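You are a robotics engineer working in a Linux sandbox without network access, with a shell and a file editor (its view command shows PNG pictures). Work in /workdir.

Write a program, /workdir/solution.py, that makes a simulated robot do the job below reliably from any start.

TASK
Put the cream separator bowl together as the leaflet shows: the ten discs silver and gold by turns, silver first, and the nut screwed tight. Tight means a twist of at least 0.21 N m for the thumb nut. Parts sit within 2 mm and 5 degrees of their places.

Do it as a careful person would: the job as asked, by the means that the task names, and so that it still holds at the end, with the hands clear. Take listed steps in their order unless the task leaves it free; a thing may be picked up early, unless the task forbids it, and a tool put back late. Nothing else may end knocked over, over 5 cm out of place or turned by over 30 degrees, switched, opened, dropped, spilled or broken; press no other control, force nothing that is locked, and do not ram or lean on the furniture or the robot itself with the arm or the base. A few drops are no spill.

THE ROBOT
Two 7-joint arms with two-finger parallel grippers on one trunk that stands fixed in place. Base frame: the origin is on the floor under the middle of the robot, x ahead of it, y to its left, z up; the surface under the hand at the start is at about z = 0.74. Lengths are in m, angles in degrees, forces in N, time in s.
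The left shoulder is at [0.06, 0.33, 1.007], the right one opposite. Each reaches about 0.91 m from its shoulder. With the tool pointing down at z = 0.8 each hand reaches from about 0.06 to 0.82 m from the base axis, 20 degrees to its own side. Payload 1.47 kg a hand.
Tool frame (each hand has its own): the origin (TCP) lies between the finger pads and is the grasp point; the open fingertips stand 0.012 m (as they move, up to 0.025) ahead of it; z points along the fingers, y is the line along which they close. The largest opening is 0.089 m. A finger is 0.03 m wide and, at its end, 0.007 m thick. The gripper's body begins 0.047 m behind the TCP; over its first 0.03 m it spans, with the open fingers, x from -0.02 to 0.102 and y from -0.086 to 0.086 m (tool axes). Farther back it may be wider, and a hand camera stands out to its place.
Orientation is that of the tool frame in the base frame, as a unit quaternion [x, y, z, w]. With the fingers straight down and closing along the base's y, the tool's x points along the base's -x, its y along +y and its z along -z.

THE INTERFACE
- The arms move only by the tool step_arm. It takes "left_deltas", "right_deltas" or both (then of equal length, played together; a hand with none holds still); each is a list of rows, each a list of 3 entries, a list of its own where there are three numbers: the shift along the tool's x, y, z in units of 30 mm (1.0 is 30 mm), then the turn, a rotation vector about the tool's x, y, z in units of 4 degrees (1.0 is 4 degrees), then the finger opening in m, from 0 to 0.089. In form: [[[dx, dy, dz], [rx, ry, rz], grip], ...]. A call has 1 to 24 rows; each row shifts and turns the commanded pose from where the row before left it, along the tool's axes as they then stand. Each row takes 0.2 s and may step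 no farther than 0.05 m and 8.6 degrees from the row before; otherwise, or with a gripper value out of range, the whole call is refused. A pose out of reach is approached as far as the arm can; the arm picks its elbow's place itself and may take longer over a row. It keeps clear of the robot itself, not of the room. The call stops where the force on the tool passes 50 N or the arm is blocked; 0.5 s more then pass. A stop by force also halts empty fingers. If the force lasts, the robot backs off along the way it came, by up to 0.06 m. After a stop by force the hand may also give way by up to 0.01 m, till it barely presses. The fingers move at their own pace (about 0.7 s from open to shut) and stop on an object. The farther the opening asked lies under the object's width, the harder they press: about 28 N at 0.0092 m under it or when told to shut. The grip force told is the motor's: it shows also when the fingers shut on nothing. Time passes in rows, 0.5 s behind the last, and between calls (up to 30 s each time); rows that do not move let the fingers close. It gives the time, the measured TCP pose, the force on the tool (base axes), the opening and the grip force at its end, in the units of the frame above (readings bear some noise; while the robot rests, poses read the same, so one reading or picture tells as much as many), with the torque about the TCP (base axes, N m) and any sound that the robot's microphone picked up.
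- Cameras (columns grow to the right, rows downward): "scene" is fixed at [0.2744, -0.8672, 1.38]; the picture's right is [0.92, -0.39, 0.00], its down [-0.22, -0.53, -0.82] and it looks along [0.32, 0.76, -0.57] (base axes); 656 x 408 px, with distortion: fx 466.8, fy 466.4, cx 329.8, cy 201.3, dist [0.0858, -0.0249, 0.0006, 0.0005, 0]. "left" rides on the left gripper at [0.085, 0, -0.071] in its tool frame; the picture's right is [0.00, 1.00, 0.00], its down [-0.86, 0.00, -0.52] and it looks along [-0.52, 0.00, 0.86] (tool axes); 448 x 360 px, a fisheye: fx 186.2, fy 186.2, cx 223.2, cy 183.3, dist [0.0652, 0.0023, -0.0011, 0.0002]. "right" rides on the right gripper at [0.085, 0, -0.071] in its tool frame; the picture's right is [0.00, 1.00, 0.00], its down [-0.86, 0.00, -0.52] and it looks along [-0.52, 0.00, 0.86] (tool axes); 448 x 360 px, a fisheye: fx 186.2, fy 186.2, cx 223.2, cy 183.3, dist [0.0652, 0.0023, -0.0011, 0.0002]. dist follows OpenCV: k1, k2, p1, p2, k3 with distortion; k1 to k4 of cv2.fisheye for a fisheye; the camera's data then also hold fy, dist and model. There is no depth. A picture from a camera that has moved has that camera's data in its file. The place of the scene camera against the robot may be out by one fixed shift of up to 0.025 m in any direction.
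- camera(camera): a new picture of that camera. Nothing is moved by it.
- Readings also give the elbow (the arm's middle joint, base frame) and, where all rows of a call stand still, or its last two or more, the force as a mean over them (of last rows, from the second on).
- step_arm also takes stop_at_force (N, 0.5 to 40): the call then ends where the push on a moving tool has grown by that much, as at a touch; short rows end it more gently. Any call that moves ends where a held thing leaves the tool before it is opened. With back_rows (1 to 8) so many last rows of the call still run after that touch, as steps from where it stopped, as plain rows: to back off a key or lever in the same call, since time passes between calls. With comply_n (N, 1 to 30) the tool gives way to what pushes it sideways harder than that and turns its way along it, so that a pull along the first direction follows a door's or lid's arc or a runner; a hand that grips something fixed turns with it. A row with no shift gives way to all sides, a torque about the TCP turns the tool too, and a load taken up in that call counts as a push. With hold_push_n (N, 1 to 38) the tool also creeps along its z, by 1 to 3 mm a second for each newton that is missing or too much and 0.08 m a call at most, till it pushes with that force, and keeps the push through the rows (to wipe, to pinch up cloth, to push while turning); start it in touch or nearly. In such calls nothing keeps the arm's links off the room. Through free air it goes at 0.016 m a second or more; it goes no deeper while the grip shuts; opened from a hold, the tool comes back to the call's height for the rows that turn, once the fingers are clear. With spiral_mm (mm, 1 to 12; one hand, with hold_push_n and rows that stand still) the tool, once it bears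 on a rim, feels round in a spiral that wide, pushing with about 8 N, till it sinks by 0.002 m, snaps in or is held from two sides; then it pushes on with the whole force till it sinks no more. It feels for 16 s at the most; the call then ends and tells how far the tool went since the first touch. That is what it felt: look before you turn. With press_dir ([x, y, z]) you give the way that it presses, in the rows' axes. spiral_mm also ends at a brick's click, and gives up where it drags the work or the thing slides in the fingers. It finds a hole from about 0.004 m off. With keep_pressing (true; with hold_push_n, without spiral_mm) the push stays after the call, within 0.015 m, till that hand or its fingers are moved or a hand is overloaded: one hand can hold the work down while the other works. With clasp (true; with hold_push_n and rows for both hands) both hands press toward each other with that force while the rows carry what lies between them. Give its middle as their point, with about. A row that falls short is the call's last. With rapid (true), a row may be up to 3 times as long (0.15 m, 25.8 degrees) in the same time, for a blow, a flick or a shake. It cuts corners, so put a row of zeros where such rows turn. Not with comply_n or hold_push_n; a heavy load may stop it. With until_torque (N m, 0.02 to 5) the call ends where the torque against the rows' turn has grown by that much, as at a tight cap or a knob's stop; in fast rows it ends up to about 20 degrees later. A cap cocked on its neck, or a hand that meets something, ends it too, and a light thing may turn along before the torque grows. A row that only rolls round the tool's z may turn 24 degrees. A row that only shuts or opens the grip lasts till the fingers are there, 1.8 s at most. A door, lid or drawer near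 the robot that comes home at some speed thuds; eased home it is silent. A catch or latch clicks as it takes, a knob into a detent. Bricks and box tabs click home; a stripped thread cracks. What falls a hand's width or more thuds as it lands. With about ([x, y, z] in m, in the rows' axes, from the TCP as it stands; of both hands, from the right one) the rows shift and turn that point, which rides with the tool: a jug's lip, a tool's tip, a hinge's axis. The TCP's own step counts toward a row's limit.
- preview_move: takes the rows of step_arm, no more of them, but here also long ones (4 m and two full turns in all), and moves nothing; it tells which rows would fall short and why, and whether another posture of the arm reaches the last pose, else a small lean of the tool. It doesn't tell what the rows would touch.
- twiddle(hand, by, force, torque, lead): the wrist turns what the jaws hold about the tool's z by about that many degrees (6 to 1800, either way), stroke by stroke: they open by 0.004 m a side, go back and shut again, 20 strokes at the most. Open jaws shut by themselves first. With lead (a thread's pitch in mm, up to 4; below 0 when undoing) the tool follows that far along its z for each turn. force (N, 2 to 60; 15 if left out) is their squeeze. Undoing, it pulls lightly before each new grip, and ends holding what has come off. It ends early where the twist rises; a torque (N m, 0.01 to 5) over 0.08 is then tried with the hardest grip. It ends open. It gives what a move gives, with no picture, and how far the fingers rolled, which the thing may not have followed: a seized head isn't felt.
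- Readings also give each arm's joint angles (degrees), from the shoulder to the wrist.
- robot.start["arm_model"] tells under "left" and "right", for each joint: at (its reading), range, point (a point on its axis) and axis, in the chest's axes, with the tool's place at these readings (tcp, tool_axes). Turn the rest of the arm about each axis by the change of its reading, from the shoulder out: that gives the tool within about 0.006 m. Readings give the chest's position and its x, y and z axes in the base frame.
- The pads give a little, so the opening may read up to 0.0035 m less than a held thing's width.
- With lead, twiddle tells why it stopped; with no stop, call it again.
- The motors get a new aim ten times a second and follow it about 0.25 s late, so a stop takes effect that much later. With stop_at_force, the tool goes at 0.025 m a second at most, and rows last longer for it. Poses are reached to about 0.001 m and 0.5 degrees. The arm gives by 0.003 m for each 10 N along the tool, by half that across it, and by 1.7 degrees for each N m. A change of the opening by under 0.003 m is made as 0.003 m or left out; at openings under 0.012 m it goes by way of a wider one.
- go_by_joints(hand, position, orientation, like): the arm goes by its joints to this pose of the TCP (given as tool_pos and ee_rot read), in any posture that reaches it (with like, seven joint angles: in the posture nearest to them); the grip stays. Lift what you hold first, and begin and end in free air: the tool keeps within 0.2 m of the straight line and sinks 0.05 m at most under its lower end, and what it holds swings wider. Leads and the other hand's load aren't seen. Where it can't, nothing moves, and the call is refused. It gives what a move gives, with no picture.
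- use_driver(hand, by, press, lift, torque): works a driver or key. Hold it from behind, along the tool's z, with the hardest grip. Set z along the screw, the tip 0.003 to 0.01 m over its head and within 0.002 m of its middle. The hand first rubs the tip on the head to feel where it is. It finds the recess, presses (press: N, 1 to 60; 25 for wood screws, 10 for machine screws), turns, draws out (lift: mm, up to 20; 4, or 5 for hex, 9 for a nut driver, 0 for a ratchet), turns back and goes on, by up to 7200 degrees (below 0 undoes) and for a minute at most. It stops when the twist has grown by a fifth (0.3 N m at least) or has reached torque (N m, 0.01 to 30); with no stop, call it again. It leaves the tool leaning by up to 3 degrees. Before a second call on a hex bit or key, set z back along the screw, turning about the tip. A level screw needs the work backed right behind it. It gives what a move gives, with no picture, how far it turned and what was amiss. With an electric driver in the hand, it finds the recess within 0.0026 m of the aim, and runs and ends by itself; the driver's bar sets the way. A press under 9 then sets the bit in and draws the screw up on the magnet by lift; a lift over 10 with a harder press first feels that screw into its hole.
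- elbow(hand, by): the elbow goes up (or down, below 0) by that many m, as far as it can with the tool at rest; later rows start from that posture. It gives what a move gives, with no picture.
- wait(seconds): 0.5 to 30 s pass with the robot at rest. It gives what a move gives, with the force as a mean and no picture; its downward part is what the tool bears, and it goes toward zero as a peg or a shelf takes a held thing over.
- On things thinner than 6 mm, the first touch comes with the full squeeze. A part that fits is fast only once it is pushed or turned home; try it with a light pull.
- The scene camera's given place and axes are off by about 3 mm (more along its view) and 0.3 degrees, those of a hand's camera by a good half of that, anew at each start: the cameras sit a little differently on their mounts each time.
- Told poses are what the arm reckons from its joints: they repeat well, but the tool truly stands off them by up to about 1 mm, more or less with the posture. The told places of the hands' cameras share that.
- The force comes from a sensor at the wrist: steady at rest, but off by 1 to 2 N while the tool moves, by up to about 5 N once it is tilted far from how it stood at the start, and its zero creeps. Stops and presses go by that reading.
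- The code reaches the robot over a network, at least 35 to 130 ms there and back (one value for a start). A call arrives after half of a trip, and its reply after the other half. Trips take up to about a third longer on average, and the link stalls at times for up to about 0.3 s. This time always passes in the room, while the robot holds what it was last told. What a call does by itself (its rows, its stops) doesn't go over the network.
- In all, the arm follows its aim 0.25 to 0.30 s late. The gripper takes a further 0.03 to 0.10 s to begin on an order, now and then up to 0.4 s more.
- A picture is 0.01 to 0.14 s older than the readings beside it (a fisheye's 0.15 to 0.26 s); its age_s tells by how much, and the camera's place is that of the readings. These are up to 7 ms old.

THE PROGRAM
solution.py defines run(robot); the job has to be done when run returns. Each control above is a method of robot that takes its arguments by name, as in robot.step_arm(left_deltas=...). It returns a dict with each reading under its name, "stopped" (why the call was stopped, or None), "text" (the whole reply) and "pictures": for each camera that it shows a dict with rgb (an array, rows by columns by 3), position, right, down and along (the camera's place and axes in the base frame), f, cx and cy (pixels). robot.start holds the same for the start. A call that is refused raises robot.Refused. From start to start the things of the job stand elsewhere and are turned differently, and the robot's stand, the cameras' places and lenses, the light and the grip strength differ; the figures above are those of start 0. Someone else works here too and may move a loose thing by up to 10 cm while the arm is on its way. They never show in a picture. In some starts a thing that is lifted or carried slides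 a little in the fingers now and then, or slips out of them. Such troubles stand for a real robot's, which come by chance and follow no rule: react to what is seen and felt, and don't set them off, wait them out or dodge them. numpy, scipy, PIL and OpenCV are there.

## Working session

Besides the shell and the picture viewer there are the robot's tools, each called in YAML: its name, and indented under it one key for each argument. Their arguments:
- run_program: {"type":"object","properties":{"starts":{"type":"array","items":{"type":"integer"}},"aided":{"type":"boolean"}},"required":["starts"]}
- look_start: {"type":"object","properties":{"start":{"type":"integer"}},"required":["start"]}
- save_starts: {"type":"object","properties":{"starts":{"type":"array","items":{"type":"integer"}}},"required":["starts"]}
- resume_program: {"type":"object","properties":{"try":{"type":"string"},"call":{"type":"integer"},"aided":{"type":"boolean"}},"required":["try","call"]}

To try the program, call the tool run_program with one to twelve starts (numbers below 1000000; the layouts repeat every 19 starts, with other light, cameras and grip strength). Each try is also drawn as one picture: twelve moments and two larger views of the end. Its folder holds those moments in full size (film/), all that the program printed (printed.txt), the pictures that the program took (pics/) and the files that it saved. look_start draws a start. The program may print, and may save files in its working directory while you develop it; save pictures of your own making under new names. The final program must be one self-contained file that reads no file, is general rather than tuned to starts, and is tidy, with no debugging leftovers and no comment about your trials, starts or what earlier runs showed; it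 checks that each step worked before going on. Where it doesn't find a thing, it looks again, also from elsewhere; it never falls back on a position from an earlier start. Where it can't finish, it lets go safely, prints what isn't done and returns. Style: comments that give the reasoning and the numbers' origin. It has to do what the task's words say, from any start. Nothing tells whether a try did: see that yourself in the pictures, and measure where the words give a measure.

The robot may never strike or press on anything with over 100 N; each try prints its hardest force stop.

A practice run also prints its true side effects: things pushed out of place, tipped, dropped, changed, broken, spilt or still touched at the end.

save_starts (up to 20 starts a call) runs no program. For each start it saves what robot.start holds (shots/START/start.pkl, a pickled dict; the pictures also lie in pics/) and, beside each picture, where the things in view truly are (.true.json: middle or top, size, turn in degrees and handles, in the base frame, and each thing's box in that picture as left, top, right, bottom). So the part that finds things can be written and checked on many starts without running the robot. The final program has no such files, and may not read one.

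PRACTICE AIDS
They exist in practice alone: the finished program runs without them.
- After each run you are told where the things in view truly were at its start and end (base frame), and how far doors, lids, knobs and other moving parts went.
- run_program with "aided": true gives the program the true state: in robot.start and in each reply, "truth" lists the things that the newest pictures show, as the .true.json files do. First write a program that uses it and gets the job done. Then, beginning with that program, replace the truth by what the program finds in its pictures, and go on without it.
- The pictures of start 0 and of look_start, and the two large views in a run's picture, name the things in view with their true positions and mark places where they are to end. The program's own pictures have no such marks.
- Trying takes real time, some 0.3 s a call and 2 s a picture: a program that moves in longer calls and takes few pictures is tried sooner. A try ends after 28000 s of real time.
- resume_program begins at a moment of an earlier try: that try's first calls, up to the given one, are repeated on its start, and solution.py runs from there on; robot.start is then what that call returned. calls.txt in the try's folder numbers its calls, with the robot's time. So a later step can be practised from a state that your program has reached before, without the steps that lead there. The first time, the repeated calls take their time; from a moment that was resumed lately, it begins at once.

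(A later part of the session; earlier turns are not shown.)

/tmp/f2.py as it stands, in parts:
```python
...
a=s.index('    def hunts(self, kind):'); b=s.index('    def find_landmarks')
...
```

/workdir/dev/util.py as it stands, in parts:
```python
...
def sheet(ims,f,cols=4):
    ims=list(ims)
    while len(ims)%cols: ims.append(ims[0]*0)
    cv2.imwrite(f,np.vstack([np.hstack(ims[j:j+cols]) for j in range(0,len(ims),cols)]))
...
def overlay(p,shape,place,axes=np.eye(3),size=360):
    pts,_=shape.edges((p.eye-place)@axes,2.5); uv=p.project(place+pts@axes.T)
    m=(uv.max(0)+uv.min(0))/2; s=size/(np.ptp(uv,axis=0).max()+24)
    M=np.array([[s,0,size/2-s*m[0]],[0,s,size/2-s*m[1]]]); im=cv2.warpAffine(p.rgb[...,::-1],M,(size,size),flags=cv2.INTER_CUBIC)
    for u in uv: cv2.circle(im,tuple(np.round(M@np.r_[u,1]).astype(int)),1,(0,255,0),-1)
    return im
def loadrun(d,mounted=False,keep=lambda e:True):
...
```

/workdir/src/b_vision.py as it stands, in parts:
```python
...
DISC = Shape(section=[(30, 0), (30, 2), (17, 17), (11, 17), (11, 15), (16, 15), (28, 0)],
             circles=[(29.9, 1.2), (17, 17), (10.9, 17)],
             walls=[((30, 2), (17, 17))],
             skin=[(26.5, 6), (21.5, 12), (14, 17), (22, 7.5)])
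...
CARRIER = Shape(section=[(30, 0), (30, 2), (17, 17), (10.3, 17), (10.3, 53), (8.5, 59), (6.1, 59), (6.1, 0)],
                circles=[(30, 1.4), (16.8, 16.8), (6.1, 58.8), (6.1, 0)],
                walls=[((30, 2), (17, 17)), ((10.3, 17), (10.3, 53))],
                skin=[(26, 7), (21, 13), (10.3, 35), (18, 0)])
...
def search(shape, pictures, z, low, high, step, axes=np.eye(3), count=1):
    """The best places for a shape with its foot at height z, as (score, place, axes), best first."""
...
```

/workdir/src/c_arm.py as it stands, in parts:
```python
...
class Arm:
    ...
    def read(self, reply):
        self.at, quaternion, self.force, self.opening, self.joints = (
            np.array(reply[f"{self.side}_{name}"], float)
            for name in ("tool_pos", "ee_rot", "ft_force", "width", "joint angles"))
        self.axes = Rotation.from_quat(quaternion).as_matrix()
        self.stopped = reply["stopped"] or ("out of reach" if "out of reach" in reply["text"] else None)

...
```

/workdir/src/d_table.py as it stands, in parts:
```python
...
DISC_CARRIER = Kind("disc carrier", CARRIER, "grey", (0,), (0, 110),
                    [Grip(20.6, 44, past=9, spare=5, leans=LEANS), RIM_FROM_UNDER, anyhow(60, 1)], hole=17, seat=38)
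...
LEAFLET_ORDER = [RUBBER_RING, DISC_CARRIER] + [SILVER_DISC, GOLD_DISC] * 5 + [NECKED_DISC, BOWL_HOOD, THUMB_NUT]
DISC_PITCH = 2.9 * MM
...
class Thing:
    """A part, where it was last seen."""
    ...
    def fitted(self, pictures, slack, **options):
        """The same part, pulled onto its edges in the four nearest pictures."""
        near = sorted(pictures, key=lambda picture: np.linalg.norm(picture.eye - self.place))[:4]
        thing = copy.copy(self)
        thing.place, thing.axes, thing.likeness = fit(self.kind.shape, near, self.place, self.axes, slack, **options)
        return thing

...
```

run_program:
  starts: [56,57,58,59]
  aided: true

```text
start 56: the program ran to its end; ended at 1834 s after 1064 calls; force stops 0; side effects: none; picture: runs/034_start56/film.png
truly, at the start (base frame, m): rubber ring middle [0.686, 0.042, 0.757], turned -80.0 degrees; disc carrier middle [0.416, 0.219, 0.769], turned -74.0 degrees; silver disc middle [0.586, 0.345, 0.771], turned -95.0 degrees; gold disc middle [0.492, -0.126, 0.771], turned -103.0 degrees; silver disc middle [0.579, 0.259, 0.771], turned -95.0 degrees; gold disc middle [0.472, -0.21, 0.771], turned -103.0 degrees; silver disc middle [0.573, 0.174, 0.771], turned -95.0 degrees; gold disc middle [0.452, -0.294, 0.771], turned -103.0 degrees; silver disc middle [0.67, 0.338, 0.771], turned -95.0 degrees; gold disc middle [0.574, -0.146, 0.771], turned -103.0 degrees; silver disc middle [0.663, 0.253, 0.771], turned -95.0 degrees; gold disc middle [0.554, -0.23, 0.771], turned -103.0 degrees; necked disc middle [0.656, 0.167, 0.777], turned -95.0 degrees; bowl hood middle [0.671, -0.161, 0.775], turned -90.0 degrees; thumb nut middle [0.738, -0.35, 0.747], turned 158.0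 degrees; peg board middle [0.513, -0.22, 0.763], turned -103.0 degrees
truly, at the end (base frame, m): bowl hood middle [0.561, 0.0, 0.814], turned -95.0 degrees; thumb nut middle [0.56, 0.0, 0.857], turned -180.0 degrees; peg board middle [0.621, 0.256, 0.763], turned -95.0 degrees; peg board middle [0.513, -0.22, 0.763], turned -103.0 degrees
Setback: the rubber ring left the fingers.
Setback: the disc carrier doesn't sit in its place.
Setback: no disc carrier is to be seen.
Setback: the bowl hood left the fingers.
Setback: the thumb nut left the fingers.
The bowl is together and the nut is tight.

start 57: the program ran to its end; ended at 1583 s after 1021 calls; force stops 0; side effects: none; picture: runs/034_start57/film.png
truly, at the start (base frame, m): rubber ring middle [0.648, -0.135, 0.757], turned -98.0 degrees; disc carrier middle [0.801, 0.147, 0.769], turned 79.0 degrees; silver disc middle [0.522, 0.203, 0.771], turned -77.0 degrees; gold disc middle [0.477, -0.272, 0.771], turned -109.0 degrees; silver disc middle [0.541, 0.12, 0.771], turned -77.0 degrees; gold disc middle [0.448, -0.353, 0.771], turned -109.0 degrees; silver disc middle [0.56, 0.036, 0.771], turned -77.0 degrees; gold disc middle [0.42, -0.434, 0.771], turned -109.0 degrees; silver disc middle [0.604, 0.222, 0.771], turned -77.0 degrees; gold disc middle [0.556, -0.299, 0.771], turned -109.0 degrees; silver disc middle [0.623, 0.138, 0.771], turned -77.0 degrees; gold disc middle [0.528, -0.38, 0.771], turned -109.0 degrees; necked disc middle [0.642, 0.054, 0.777], turned -77.0 degrees; bowl hood middle [0.737, -0.457, 0.775], turned 84.0 degrees; thumb nut middle [0.644, -0.323, 0.747], turned 18.0 degrees; peg board middle [0.582, 0.129, 0.763], turned -77.0 degrees
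truly, at the end (base frame, m): rubber ring middle [0.51, -0.1, 0.777], turned -86.0 degrees; necked disc middle [0.511, -0.1, 0.825], turned -86.0 degrees; bowl hood middle [0.511, -0.1, 0.814], turned 87.0 degrees; thumb nut middle [0.51, -0.1, 0.857], turned 24.0 degrees; peg board middle [0.488, -0.367, 0.763], turned -109.0 degrees; peg board middle [0.582, 0.129, 0.763], turned -77.0 degrees
Setback: the rubber ring left the fingers.
Setback: the silver disc left the fingers.
Setback: the jaws didn't shut on the silver disc.
Setback: the silver disc left the fingers.
Setback: the bowl hood left the fingers.
The bowl is together and the nut is tight.

start 58: the program ran to its end; ended at 2157 s after 1398 calls; force stops 0; side effects: none; picture: runs/034_start58/film.png
truly, at the start (base frame, m): rubber ring middle [0.675, -0.026, 0.757], turned -91.0 degrees; disc carrier middle [0.792, 0.095, 0.769], turned -113.0 degrees; silver disc middle [0.499, 0.26, 0.771], turned -76.0 degrees; gold disc middle [0.507, -0.217, 0.771], turned -124.0 degrees; silver disc middle [0.519, 0.176, 0.771], turned -76.0 degrees; gold disc middle [0.458, -0.288, 0.771], turned -124.0 degrees; silver disc middle [0.54, 0.093, 0.771], turned -76.0 degrees; gold disc middle [0.41, -0.359, 0.771], turned -124.0 degrees; silver disc middle [0.581, 0.28, 0.771], turned -76.0 degrees; gold disc middle [0.576, -0.264, 0.771], turned -124.0 degrees; silver disc middle [0.601, 0.196, 0.771], turned -76.0 degrees; gold disc middle [0.528, -0.336, 0.771], turned -124.0 degrees; necked disc middle [0.621, 0.113, 0.777], turned -76.0 degrees; bowl hood middle [0.733, -0.155, 0.775], turned -113.0 degrees; thumb nut middle [0.791, -0.254, 0.747], turned -163.0 degrees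; peg board middle [0.56, 0.186, 0.763], turned -76.0 degrees
truly, at the end (base frame, m): bowl hood middle [0.56, -0.051, 0.814], turned -111.0 degrees; thumb nut middle [0.56, -0.05, 0.857], turned -98.0 degrees; peg board middle [0.493, -0.312, 0.763], turned -124.0 degrees; peg board middle [0.56, 0.186, 0.763], turned -76.0 degrees
Setback: the rubber ring left the fingers.
Setback: the disc carrier left the fingers.
Setback: the disc carrier left the fingers.
Setback: the gold disc left the fingers.
Setback: the gold disc isn't where it was.
Setback: the gold disc isn't where it was.
Setback: the necked disc left the fingers.
Setback: the bowl hood left the fingers.
Setback: the thumb nut left the fingers.
The bowl is together and the nut is tight.

start 59: the program ran to its end; ended at 1162 s after 799 calls; force stops 0; side effects: none; picture: runs/034_start59/film.png
truly, at the start (base frame, m): rubber ring middle [0.68, -0.005, 0.757], turned -104.0 degrees; disc carrier middle [0.646, 0.126, 0.769], turned 6.0 degrees; silver disc middle [0.428, 0.355, 0.771], turned -90.0 degrees; gold disc middle [0.479, -0.137, 0.771], turned -99.0 degrees; silver disc middle [0.428, 0.269, 0.771], turned -90.0 degrees; gold disc middle [0.466, -0.222, 0.771], turned -99.0 degrees; silver disc middle [0.427, 0.183, 0.771], turned -90.0 degrees; gold disc middle [0.454, -0.307, 0.771], turned -99.0 degrees; silver disc middle [0.512, 0.355, 0.771], turned -90.0 degrees; gold disc middle [0.562, -0.15, 0.771], turned -99.0 degrees; silver disc middle [0.512, 0.269, 0.771], turned -90.0 degrees; gold disc middle [0.549, -0.235, 0.771], turned -99.0 degrees; necked disc middle [0.511, 0.183, 0.777], turned -90.0 degrees; bowl hood middle [0.715,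 -0.161, 0.775], turned -82.0 degrees; thumb nut middle [0.747, -0.285, 0.747], turned 51.0 degrees; peg board middle [0.508, -0.228, 0.763], turned -99.0 degrees
truly, at the end (base frame, m): rubber ring middle [0.51, 0.0, 0.777], turned -48.0 degrees; disc carrier middle [0.51, 0.001, 0.807], turned 0.0 degrees; silver disc middle [0.428, 0.355, 0.771], turned -90.0 degrees; gold disc middle [0.479, -0.137, 0.771], turned -99.0 degrees; silver disc middle [0.428, 0.269, 0.771], turned -90.0 degrees; gold disc middle [0.466, -0.222, 0.771], turned -99.0 degrees; silver disc middle [0.51, 0.0, 0.789], turned -91.0 degrees; gold disc middle [0.454, -0.307, 0.771], turned -99.0 degrees; silver disc middle [0.512, 0.355, 0.771], turned -90.0 degrees; gold disc middle [0.562, -0.15, 0.771], turned -99.0 degrees; silver disc middle [0.512, 0.269, 0.771], turned -90.0 degrees; gold disc middle [0.549, -0.235, 0.771], turned -99.0 degrees; necked disc middle [0.511, 0.183, 0.777], turned -90.0 degrees; bowl hood middle [0.715, -0.161, 0.775], turned -82.0 degrees; thumb nut middle [0.747, -0.285, 0.747], turned 51.0 degrees; peg board middle [0.47, 0.269, 0.763], turned -90.0 degrees
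Setback: the rubber ring left the fingers.
Setback: the disc carrier left the fingers.
Setback: the disc carrier isn't where it was.
Setback: the silver disc left the fingers.
Setback: the silver disc is out of reach.
Setback: the silver disc is out of reach.
Setback: the silver disc is out of reach.
Setback: the silver disc is out of reach.
Setback: the silver disc is out of reach.
Setback: the silver disc is out of reach.
Setback: the silver disc is out of reach.
Not done: the silver disc couldn't be put on. Still to go on: silver disc, gold disc, silver disc, gold disc, silver disc, gold disc, silver disc, gold disc, silver disc, gold disc, necked disc, bowl hood, thumb nut.
```

```bash
cd /workdir; python dev/anom.py runs/034_start56 runs/034_start57 runs/034_start58 runs/034_start59 | grep -v "held .*SLID" | cut -c1-140
```

```text
== 034_start56 [1064 1834.3] cpu 611.4718 The bowl is together and the nut is tigh
[ 70 124.9] PART rubber ring
87 plan the rubber ring left yaw 101 slant 35 cost 26.11
113 !! DROP rubber ring [0.687 0.042 0.886] tilt 38
116 !! Setback the rubber ring left the fingers
153 !! TRUTH rubber ring [0.689, 0.024, 0.757] tilt 180
171 examine rubber ring [0.690 0.023 0.758] tilt 1 low 0.756 0.945 TRUE d=[-1.5 0.2 -1.3] tilt=180
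188 plan the rubber ring left yaw 100 slant 35 cost 14.09
[ 240 389.0] PART disc carrier
272 < left stopped in row 4 (left hand): it sank and bears again, or is held from two sides; the commanded pose is now the measured one ['th
292 seated disc carrier False [0.2 0.5 3.3] [0.7 1.2] 0.509 [ 0.35 -0.11 -0.11] None
292 !! Setback the disc carrier doesn't sit in its place
308 seated disc carrier False [0.2 0.1 3.1] [1.3 1.3] 0.518 [ 0.3 -0.11 -0.11] None
361 !! Setback no disc carrier is to be seen
[ 746 1101.7] PART bowl hood
770 !! DROP bowl hood [ 0.689 -0.166 0.881] tilt 34
773 !! Setback the bowl hood left the fingers
823 examine bowl hood [ 0.662 -0.163 0.775] tilt 0 low 0.739 0.704 None
[ 855 1277.8] PART thumb nut
875 !! DROP thumb nut [ 0.741 -0.352 0.887] tilt 38
878 !! Setback the thumb nut left the fingers
930 examine thumb nut [ 0.643 -0.314 0.746] tilt 3 low 0.739 0.870 None
958 < right ['the right tool went since the first touch: [0.000, 0.001, -0.004]'] [0.560, 0.002, 0.874] [-2.3, -1.4, 9.6] 0.030
975 plan the thumb nut right yaw 75 slant 0 under cost 1.97
1001 offered [ 2.3 -0.4 1.4] 0.648 None
== 034_start57 [1021 1583.1] cpu 153.2751 The bowl is together and the nut is tigh
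[ 70 121.2] PART rubber ring
86 plan the rubber ring right yaw 262 slant 35 cost 45.62
106 !! DROP rubber ring [ 0.532 -0.106 0.885] tilt 5
109 !! Setback the rubber ring left the fingers
128 seated rubber ring False [-0.1 -0.3 -0.7] [ 0.3 -2. ] 0.435 [-0.25 -0.07 -0.12] TRUE d=[22.4 -2.3 9.5] tilt=0
164 !! TRUTH rubber ring [0.534, -0.103, 0.787] tilt 0
178 examine rubber ring [ 0.536 -0.104 0.781] tilt 14 low 0.771 0.768 TRUE d=[-2.4 1.9 5.1] tilt=0
178 plan the rubber ring right yaw 72 slant 45 cost 22.12
185 spot rubber ring [ 0.536 -0.105 0.780] moved [-0.3 -0.3 0. ] 0.727 [-0.23 0.67 -0.05] TRUE d=[-2.1 2.2 5.1] tilt=0
189 spot rubber ring [ 0.535 -0.105 0.780] moved [-0.8 -0.1 0. ] 0.622 [-0.92 0.64 -0.08] TRUE d=[-1.2 2.3 5.1] tilt=0
[ 338 513.6] PART silver disc
359 !! DROP silver disc [ 0.524 -0.016 0.887 ] tilt 16
362 !! Setback the silver disc left the fingers
399 !! TRUTH silver disc [0.461, 0.007, 0.748] tilt 0
412 examine silver disc [0.462 0.005 0.748] tilt 0 low 0.74 0.716 TRUE d=[-1.4 1.3 -0.5] tilt=0
430 !! Setback the jaws didn't shut on the silver disc
467 !! TRUTH silver disc [0.462, 0.008, 0.748] tilt 0
480 examine silver disc [0.462 0.006 0.748] tilt 0 low 0.740 0.717 TRUE d=[-0.8 1.2 -0.8] tilt=0
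[ 551 783.7] PART silver disc
571 !! DROP silver disc [0.621 0.133 0.877 ] tilt 27
574 !! Setback the silver disc left the fingers
611 !! TRUTH silver disc [0.609, 0.135, 0.774] tilt 35
624 examine silver disc [0.610 0.134 0.774] tilt 37 low 0.749 0.774 TRUE d=[-1.2 0.9 -0.1] tilt=35
[ 846 1153.4] PART bowl hood
867 !! DROP bowl hood [ 0.739 -0.458 0.846] tilt 2
870 !! Setback the bowl hood left the fingers
907 !! TRUTH bowl hood [0.763, -0.51, 0.775] tilt 0
923 examine bowl hood [ 0.764 -0.512 0.775] tilt 0 low 0.739 0.723 TRUE d=[-1.4 2. -0.5] tilt=0
961 !! eased 0 -0.2 [-2.5 -1.3 5.2]
== 034_start58 [1398 2157.3] cpu 245.5994 The bowl is together and the nut is tigh
[ 70 118.4] PART rubber ring
88 plan the rubber ring left yaw 89 slant 35 cost 22.53
113 !! DROP rubber ring [ 0.674 -0.028 0.796] tilt 0
116 !! Setback the rubber ring left the fingers
153 !! TRUTH rubber ring [0.676, -0.025, 0.757] tilt 0
171 examine rubber ring [ 0.676 -0.027 0.758] tilt 1 low 0.756 0.931 TRUE d=[-0.8 2. -1.2] tilt=0
[ 240 366.6] PART disc carrier
260 !! DROP disc carrier [0.793 0.085 0.887] tilt 13
263 !! Setback the disc carrier left the fingers
299 !! TRUTH disc carrier [0.796, 0.092, 0.769] tilt 0
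316 examine disc carrier [0.797 0.090 0.768] tilt 0 low 0.739 0.677 TRUE d=[-1.2 1.7 0.2] tilt=0
333 !! Setback the disc carrier left the fingers
369 !! TRUTH disc carrier [0.799, 0.102, 0.769] tilt 0
386 examine disc carrier [0.799 0.101 0.769] tilt 0 low 0.739 0.692 TRUE d=[-0.4 0.9 -0.3] tilt=0
413 < left stopped in row 4 (left hand): it sank and bears again, or is held from two sides; the commanded pose is now the measured one ['th
[ 470 693.3] PART gold disc
489 !! DROP gold disc [ 0.505 -0.213 0.855] tilt 36
492 !! Setback the gold disc left the fingers
529 !! TRUTH gold disc [0.506, -0.219, 0.776] tilt 40
542 examine gold disc [ 0.458 -0.288 0.770] tilt 0 low 0.761 0.782 TRUE d=[-0.2 0.4 0.8] tilt=0
[ 679 951.5] PART gold disc
685 spot gold disc [ 0.459 -0.287 0.763 ] moved [0.6 1.2 0. ] 0.176 [0.1 0.06 0.21] TRUE d=[ 68.6 -47.1 -0.5] tilt=0
685 !! Setback the gold disc isn't where it was
721 !! TRUTH gold disc [0.506, -0.219, 0.776] tilt 40
734 examine gold disc [ 0.409 -0.359 0.769] tilt 3 low 0.759 0.785 TRUE d=[0.4 0.2 1.7] tilt=0
[ 864 1180.2] PART gold disc
870 spot gold disc [ 0.406 -0.369 0.763 ] moved [-4.2 -9.5 0. ] 0.181 [0.09 0.07 0.21] TRUE d=[ 99.7 150.4 4.5] tilt=40
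870 !! Setback the gold disc isn't where it was
907 !! TRUTH gold disc [0.506, -0.219, 0.776] tilt 40
920 examine gold disc [ 0.506 -0.218 0.774] tilt 41 low 0.748 0.825 TRUE d=[-0.4 -0.1 1.5] tilt=40
[ 955 1286.8] PART necked disc
978 !! DROP necked disc [0.621 0.111 0.800] tilt 0
981 !! Setback the necked disc left the fingers
1030 examine necked disc [0.621 0.110 0.777] tilt 0 low 0.760 0.835 TRUE d=[-0.6 2.2 -0.1] tilt=0
[1067 1427.2] PART bowl hood
1092 !! DROP bowl hood [ 0.731 -0.149 0.867] tilt 10
1095 !! Setback the bowl hood left the fingers
1131 !! TRUTH bowl hood [0.749, -0.08, 0.775] tilt 0
1147 examine bowl hood [ 0.749 -0.080 0.774] tilt 0 low 0.738 0.650 TRUE d=[-0.5 0.4 0.5] tilt=0
[1172 1597.4] PART thumb nut
1191 !! DROP thumb nut [ 0.794 -0.259 0.856] tilt 36
1194 !! Setback the thumb nut left the fingers
1248 examine thumb nut [ 0.839 -0.289 0.745] tilt 1 low 0.738 0.837 None
1303 plan the thumb nut left yaw 285 slant 0 under cost 1.93
1340 offered [-2. 2.5 -0.5] 0.596 TRUE d=[ 0.5 -1.7 -0.3] tilt=91
== 034_start59 [ 799 1161.9] cpu 464.7435 Not done: the silver disc couldn't be pu
[ 70 122.8] PART rubber ring
86 plan the rubber ring right yaw 256 slant 35 cost 30.5
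115 !! DROP rubber ring [ 0.507 -0.004 0.886] tilt 31
118 !! Setback the rubber ring left the fingers
136 seated rubber ring False [-0.2 0.2 -0.9] [-1.3 0.7] 0.644 [-0.28 0.1 -0.13] TRUE d=[-5.7 -4.9 8.5] tilt=9
172 !! TRUTH rubber ring [0.504, -0.006, 0.786] tilt 9
187 examine rubber ring [ 0.504 -0.008 0.779] tilt 13 low 0.769 0.788 TRUE d=[0. 2.2 6.2] tilt=9
187 plan the rubber ring right yaw 214 slant 39 cost 58.62
194 spot rubber ring [ 0.503 -0.005 0.778] moved [-1. 2.8 0. ] 0.805 [-0.43 0.71 -0.07] TRUE d=[ 1.1 -0.6 6.2] tilt=9
203 spot rubber ring [ 0.503 -0.006 0.778] moved [ 0.2 -0.7 0. ] 0.692 [-0.87 0.64 -0.11] TRUE d=[0.8 0.1 6.2] tilt=9
[ 240 369.7] PART disc carrier
265 !! DROP disc carrier [0.645 0.125 0.799] tilt 0
268 !! Setback the disc carrier left the fingers
305 !! TRUTH disc carrier [0.661, 0.126, 0.769] tilt 0
318 examine disc carrier [0.661 0.125 0.769] tilt 0 low 0.74 0.668 TRUE d=[-0.1 0.9 -0.6] tilt=0
327 spot disc carrier [0.653 0.120 0.74 ] moved [-7.7 -4.3 0. ] 0.070 [-0.15 -0.01 -0.01] TRUE d=[86.8 12.4 -0.5] tilt=0
327 !! Setback the disc carrier isn't where it was
365 !! TRUTH disc carrier [0.74, 0.133, 0.769] tilt 0
381 examine disc carrier [0.740 0.131 0.769] tilt 0 low 0.740 0.730 TRUE d=[-0.3 1.4 -0.7] tilt=0
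412 < left stopped in row 4 (left hand): it sank and bears again, or is held from two sides; the commanded pose is now the measured one ['th
[ 432 632.3] PART silver disc
453 !! DROP silver disc [ 0.509 -0.003 0.886] tilt 9
456 !! Setback the silver disc left the fingers
473 seated silver disc False [-0.2 0.5 1.8] [ 0.7 -1. ] 0.491 [-0.15 -0.06 -0.14] TRUE d=[ 0.3 1.1 -0.5] tilt=0
526 examine silver disc [ 0.813 -0.125 0.782] tilt 105 low 0.754 0.433 TRUE d=[-303.2 125.2 6.9] tilt=0
542 examine silver disc [ 0.825 -0.194 0.779] tilt 162 low 0.766 0.423 TRUE d=[-315.5 194.9 9.3] tilt=0
576 examine silver disc [0.540 0. 0.759] tilt 125 low 0.738 0.498 TRUE d=[-30.1 -0. 29.4] tilt=0
596 examine silver disc [0.483 0.009 0.761] tilt 126 low 0.741 0.501 TRUE d=[26.6 -9.9 27.2] tilt=0
596 !! Setback the silver disc is out of reach
635 !! Setback the silver disc is out of reach
667 !! Setback the silver disc is out of reach
701 !! Setback the silver disc is out of reach
733 !! Setback the silver disc is out of reach
767 !! Setback the silver disc is out of reach
799 !! Setback the silver disc is out of reach
```

```bash
cd /workdir; cat dev/util.py; sed 's/  */ /g' runs/034_start56/log.txt | awk '/PART disc carrier/{p=1} /PART silver/{if(p)exit} p' | cut -c1-190 | grep -v boards | tail -22; sed 's/  */ /g' runs/034_start57/log.txt | awk '$2>=412 && $2<=500' | cut -c1-170
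```

```text
import sys,glob,json,pickle,time,os
src=''.join(open(f).read() for f in sorted(glob.glob('/workdir/src/[a-e]_*.py')))
exec(compile(src,'SRC','exec'))
def dbg(*a): print(*[np.round(x,4) if isinstance(x,(np.ndarray,float)) else x for x in a])
def truly(*a): return ''
def _sm(s,m): s.mount=m; s.remount()
Picture.set_mount=_sm
def pic(f,mount=np.zeros(6)):
    r=pickle.load(open(f,'rb')); h=r['cam']; p=Picture(r,r[h+'_pose'],r[h+'_width'],mount,np.zeros(3)); p.rec=r; p.hand=h; p.file=f
    return p
def truth(k):
    T={}
    for f in glob.glob(f'/workdir/shots/{k%19}/pics/*.true.json'):
        for t in json.load(open(f))['things']: T[(t['name'],tuple(t['centre']))]=t
    return list(T.values())
def sheet(ims,f,cols=4):
    ims=list(ims)
    while len(ims)%cols: ims.append(ims[0]*0)
    cv2.imwrite(f,np.vstack([np.hstack(ims[j:j+cols]) for j in range(0,len(ims),cols)]))
def maskview(p):
    im=p.rgb[...,::-1].copy(); im=np.clip(im*1.0+30,0,255).astype(np.uint8)
    c,_=cv2.findContours(p.free.astype(np.uint8),cv2.RETR_LIST,cv2.CHAIN_APPROX_NONE); cv2.drawContours(im,c,-1,(0,255,0),1); return im
def settone(P):
    for h in('left','right'):
        g=np.stack(np.meshgrid(np.arange(.32,.7,.01),np.arange(-.6,.6,.01),[.74]),-1).reshape(-1,3); v=[]
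        for p in P:
            if p.hand==h: v.append(p.tones(g))
        for p in P:
            if p.hand==h: p.table_tone=np.nanmedian(np.vstack(v),0)
def overlay(p,shape,place,axes=np.eye(3),size=360):
    pts,_=shape.edges((p.eye-place)@axes,2.5); uv=p.project(place+pts@axes.T)
    m=(uv.max(0)+uv.min(0))/2; s=size/(np.ptp(uv,axis=0).max()+24)
    M=np.array([[s,0,size/2-s*m[0]],[0,s,size/2-s*m[1]]]); im=cv2.warpAffine(p.rgb[...,::-1],M,(size,size),flags=cv2.INTER_CUBIC)
    for u in uv: cv2.circle(im,tuple(np.round(M@np.r_[u,1]).astype(int)),1,(0,255,0),-1)
    return im
def loadrun(d,mounted=False,keep=lambda e:True):
    L=pickle.load(open(d+'/log.pkl','rb')); P=[]; J={}
    for f in sorted(glob.glob(d+'/pics/*.json')):
        if 'true' in f or 'scene' in f: continue
        j=json.load(open(f)); J.setdefault((f.split('_')[-1][:-5],tuple(j['position'])),[]).append((f,j))
    for e in L:
        c=J[(e['cam'],tuple(np.round(e['told'],4).tolist()))]; f,j=c.pop(0) if len(c)>1 else c[0]
        if not keep(e): continue
        j=dict(j); j['rgb']=cv2.imread(f[:-5]+'.png')[...,::-1].copy()
        p=Picture(j,e['tool'],e['opening'],e['mount'] if mounted else np.zeros(6),e['tone']); p.e=e; p.hand=e['cam']; p.file=f[:-5]+'.png'; P.append(p)
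    return P
[ 240 389.0] plan the disc carrier left yaw 285 slant 0 cost 0.01
[ 247 403.0] spot disc carrier [0.4175 0.2189 0.74 ] moved [0.1 0.1 0. ] 0.7179 [ 0.37 -0.1 -0.09] None
[ 256 411.4] spot disc carrier [0.4173 0.2188 0.74 ] moved [-0.2 -0.1 0. ] 0.7655 [ 0.14 -0.1 -0.07] None
[ 262 416.9] grip 0.0209 [0.3 0.1 0. ]
[ 263 418.6] lifted 0.0209 [ 0.4 -0.1 -0.5]
[ 263 418.6] plan the spindle left yaw 285 slant 0 cost 0.0
[ 267 424.8] held [ 0.9 1.4 -0.6] tilt [ 0.1 -0. 0. ] 0.6559 0.0209 None
[ 271 430.6] < left stopped in row 5 (left hand): TOUCH; [] [0.5612, -0.0011, 0.9091] [-0.2, -0.2, 0.3] 0.0209
[ 271 430.6] SPIRAL -0.5
[ 272 446.6] < left stopped in row 4 (left hand): it sank and bears again, or is held from two sides; the commanded pose is now the measured one ['the left tool went since the first touch: [
[ 273 448.1] down True foot-seat -0.4 [-1. 1. 4.9] 0.0209 None
[ 276 450.4] seated disc carrier False [-0.8 2.6 2.8] [0.8 0.5] 0.609 [ 0.17 -0.1 -0.12] None
[ 277 452.6] plan a close view left yaw 240 slant 0 cost 1.36
[ 292 469.7] seated disc carrier False [0.2 0.5 3.3] [0.7 1.2] 0.5092 [ 0.35 -0.11 -0.11] None
[ 292 469.7] !! Setback the disc carrier doesn't sit in its place
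[ 295 475.7] plan a close view left yaw 240 slant 0 cost 1.67
[ 308 488.5] seated disc carrier False [0.2 0.1 3.1] [1.3 1.3] 0.5187 [ 0.3 -0.11 -0.11] None
[ 344 531.0] guess disc carrier [ 0.8823 -0.1341 0.7695] 102 0.4964
[ 344 531.0] plan a close view right yaw 180 slant 30 cost 2.94
[ 361 579.6] !! Setback no disc carrier is to be seen
[ 366 620.0] plan a close view left yaw 240 slant 0 cost 1.67
[ 379 632.8] seated disc carrier True [0.3 0.4 2.6] [0.3 1.1] 0.5179 [ 0.22 -0.11 -0.11] None
[ 412 605.1] examine silver disc [0.4624 0.0057 0.7485] tilt 0 low 0.74 0.7162 TRUE d=[-1.4 1.3 -0.5] tilt=0
[ 412 605.1] plan the silver disc left yaw 285 slant 0 cost 0.59
[ 418 620.9] spot silver disc [0.4626 0.0057 0.74 ] moved [ 0.3 -0. 0. ] 0.7178 [-0.2 -0.03 -0.06] TRUE d=[-1.6 1.3 -0.5] tilt=0
[ 422 624.7] spot silver disc [0.4625 0.0054 0.74 ] moved [-0.2 -0.2 0. ] 0.7519 [-0.19 -0.08 -0.1 ] TRUE d=[-1.5 1.6 -0.5] tilt=0
[ 429 632.0] < left stopped in row 8 (left hand): TOUCH; [] [0.4629, 0.0052, 0.7599] [0.2, 0.8, 0.9] 0.0655
[ 430 633.0] grip 0.0525 [-1.5 1.2 12.9]
[ 430 633.0] !! Setback the jaws didn't shut on the silver disc
[ 467 676.7] !! TRUTH silver disc [0.462, 0.008, 0.748] tilt 0
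[ 467 676.7] boards [ 0.5828 0.1259 102.35 ] [ 0.4886 -0.3686 71.25 ]
[ 467 676.7] guess silver disc [0.4632 0.0073 0.7474] 4 0.6632
[ 467 676.7] guess silver disc [ 0.5118 -0.1203 0.7592] 164 0.5291
[ 467 676.7] plan a close view left yaw 180 slant 0 cost 1.75
[ 480 697.0] examine silver disc [0.4628 0.0068 0.7488] tilt 0 low 0.7402 0.7178 TRUE d=[-0.8 1.2 -0.8] tilt=0
[ 480 697.0] plan the silver disc left yaw 255 slant 0 cost 0.74
[ 484 706.9] spot silver disc [0.4628 0.0069 0.74 ] moved [-0.1 0. 0. ] 0.6934 [-0.19 -0.04 -0.05] TRUE d=[-0.8 1.1 -0.5] tilt=0
[ 493 714.9] spot silver disc [0.4628 0.0066 0.74 ] moved [ 0. -0.3 0. ] 0.8251 [-0.22 -0.08 -0.11] TRUE d=[-0.8 1.4 -0.5] tilt=0
[ 500 722.3] < left stopped in row 9 (left hand): TOUCH; [] [0.4631, 0.0065, 0.7598] [0.0, 0.3, 0.7] 0.0661
```

```bash
cd /workdir; ls -d runs/*/pics | wc -l; ls -d runs/*/pics | tr '\n' ' '; df -h /workdir | tail -1; python - <<'EOF'
import glob,re,collections,numpy as np
D=collections.defaultdict(list)
for f in sorted(glob.glob('runs/0[23]*/log.txt')):
    prev='';ab=False;n=0
    for l in open(f):
        if '] PART' in l and 'silver' in l: n+=1
        if 'ABSENT' in l: ab=True
        m=re.search(r'seated (\w+ \w+) (True|False) \[([^\]]*)\] \[[^\]]*\] ([\d.]+)',l)
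        if m:
            k=m.group(1)+(' first' if n==1 and 'silver' in l else '')
            D[k,'absent' if ab else 'round' if 'close view' in prev or 'lag' in prev else 'single'].append((float(m.group(3).split()[2]),float(m.group(4)),m.group(2)=='True')); ab=False
        prev=l
for k in sorted(D):
    v=np.array(D[k]); print(k,len(v),'ok',int(v[:,2].sum()),'z',np.percentile(v[:,0],[0,10,50,90,100]).round(1),'lik',np.percentile(v[:,1],[0,10,50,100]).round(2))
EOF
```

```text
16
runs/026_start65/pics runs/026_start67/pics runs/027_start41/pics runs/028_start41/pics runs/029_start51/pics runs/029_start52/pics runs/029_start53/pics runs/029_start54/pics runs/031_start51/pics runs/032_start51/pics runs/033_start51/pics runs/033_start55/pics runs/034_start56/pics runs/034_start57/pics runs/034_start58/pics runs/034_start59/pics /dev/vda        252G  2.4G   79G   3% /
('bowl hood', 'round') 7 ok 3 z [-0.4 -0.3  2.2  2.8  3.3] lik [0.31 0.4  0.51 0.7 ]
('bowl hood', 'single') 11 ok 8 z [-3.6 -3.2 -0.6  0.8  2.9] lik [0.63 0.67 0.69 0.75]
('disc carrier', 'round') 12 ok 7 z [0.8 0.9 2.2 3.8 4.2] lik [0.37 0.37 0.53 0.62]
('disc carrier', 'single') 12 ok 5 z [1.1 1.2 2.8 4.3 4.6] lik [0.47 0.53 0.57 0.65]
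('gold disc', 'round') 2 ok 0 z [-1.5 -1.5 -1.4 -1.2 -1.2] lik [0.52 0.52 0.53 0.54]
('gold disc', 'single') 50 ok 50 z [-0.7 -0.5 -0.   0.6  1.1] lik [0.59 0.65 0.68 0.85]
('necked disc', 'round') 7 ok 0 z [1.7 2.2 3.4 4.  4.2] lik [0.54 0.54 0.55 0.56]
('necked disc', 'single') 8 ok 8 z [-0.4 -0.3  0.2  0.7  0.9] lik [0.61 0.61 0.63 0.67]
('rubber ring', 'round') 28 ok 15 z [-1.8 -1.5 -0.6  0.   0.2] lik [0.41 0.42 0.84 0.88]
('silver disc', 'round') 2 ok 1 z [-2.8 -2.4 -0.9  0.6  1. ] lik [0.64 0.64 0.64 0.64]
('silver disc', 'single') 47 ok 39 z [-2.9 -2.7  0.4  1.   1.5] lik [0.58 0.62 0.65 0.73]
('silver disc first', 'round') 1 ok 0 z [1.8 1.8 1.8 1.8 1.8] lik [0.49 0.49 0.49 0.49]
('silver disc first', 'single') 11 ok 11 z [-0.1 -0.1  0.1  0.8  1.4] lik [0.59 0.61 0.66 0.69]
('thumb nut', 'round') 11 ok 8 z [-5.3 -5.  -0.6 -0.4  0.1] lik [0.34 0.35 0.87 0.89]
('thumb nut', 'single') 138 ok 138 z [-1.9 -0.1  0.4 10.1 11.2] lik [0.75 0.78 0.81 0.89]
```

```bash
cd /workdir; cat > dev/seatdata.py <<'EOF'
exec(open('/workdir/dev/util.py').read())
import re
def groups():
    """(run, n parts truly on the spindle, 'round'/'single', pictures, spindle)"""
    out=[]
    for d in sorted(glob.glob('/workdir/runs/0*/pics')):
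        d=d[:-5]
        if d.split('/')[-1][:3] in ('027','028','031','032','033'): continue
        lines=open(d+'/log.txt').read().split('\n'); sp={}; ev=[]; k=-1; ab=False
        for i,l in enumerate(lines):
            m=re.search(r'gauge (\w+) \[([^\]]*)\]',l)
            if m: sp[m.group(1)]=np.array(m.group(2).split(),float)[:2]
            if '] PART' in l: k+=1; placed=False
            if 'down True' in l: placed=True
            if ' seated ' in l:
                n=int(l[1:5]); ev.append((n,k+(placed or (d.endswith('034_start59') and n==473)),l))
        ns={n for n,_,_ in ev}
        P=loadrun(d,True,lambda e:e['tag'] in('view','fetch') and any(0<=n-e['n']<16 for n in ns))
        for n,k,l in ev:
            last=[p for p in P if p.e['n']<=n and n-p.e['n']<16]
            if not last or last[-1].e['n']!=n: continue
            if last[-1].e['tag']=='fetch': out.append((d[-11:],n,k,'single',last[-1:],sp[last[-1].hand]))
            else: out.append((d[-11:],n,k,'round',[p for p in last if p.e['tag']=='view'][-4:],sp[last[-1].hand]))
    return out
def seat(k): 
    kind=LEAFLET_ORDER[k]; return kind.seat+(DISC_PITCH*(k-2) if kind.shape is DISC else 0)
EOF
cat > /tmp/t.py <<'EOF'
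exec(open('/workdir/dev/seatdata.py').read())
G=groups(); print(len(G), collections.Counter((g[2],g[3]) for g in G))
ims=[]
for g in [g for g in G if g[2]==2 and g[0].endswith(('56','52'))][:4]:
    p=g[4][0]; print(g[:4]); t=Thing(DISC_CARRIER,np.r_[g[5],seat(1)]); f=t.fitted(g[4],(1,1,3,2))
    ims+=[overlay(p,CARRIER,t.place),overlay(p,CARRIER,f.place,f.axes)]
sheet(ims,'/tmp/a.png')
EOF
python /tmp/t.py
```

```text
Traceback (most recent call last):
  File "/tmp/t.py", line 2, in <module>
    G=groups(); print(len(G), collections.Counter((g[2],g[3]) for g in G))
  File "<string>", line 9, in groups
FileNotFoundError: [Errno 2] No such file or directory: '/workdir/runs/026_start65/log.txt'
```

View /tmp/a.png

```text
The path /tmp/a.png does not exist. Please provide a valid path.
```

```bash
cd /workdir; sed -i "s/in ('027',/in ('026','027',/" dev/seatdata.py; python /tmp/t.py
```

```text
132 Counter({(0, 'round'): 11, (1, 'round'): 10, (2, 'round'): 8, (2, 'single'): 7, (10, 'round'): 7, (12, 'round'): 7, (3, 'single'): 6, (4, 'single'): 6, (5, 'single'): 6, (6, 'single'): 6, (7, 'single'): 6, (8, 'single'): 6, (9, 'single'): 6, (10, 'single'): 6, (15, 'single'): 6, (11, 'single'): 5, (12, 'single'): 5, (13, 'single'): 4, (14, 'single'): 4, (3, 'round'): 3, (13, 'round'): 3, (14, 'round'): 2, (4, 'round'): 1, (7, 'round'): 1})
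('029_start52', 272, 2, 'single')
('034_start56', 276, 2, 'single')
('034_start56', 292, 2, 'round')
('034_start56', 308, 2, 'round')
```

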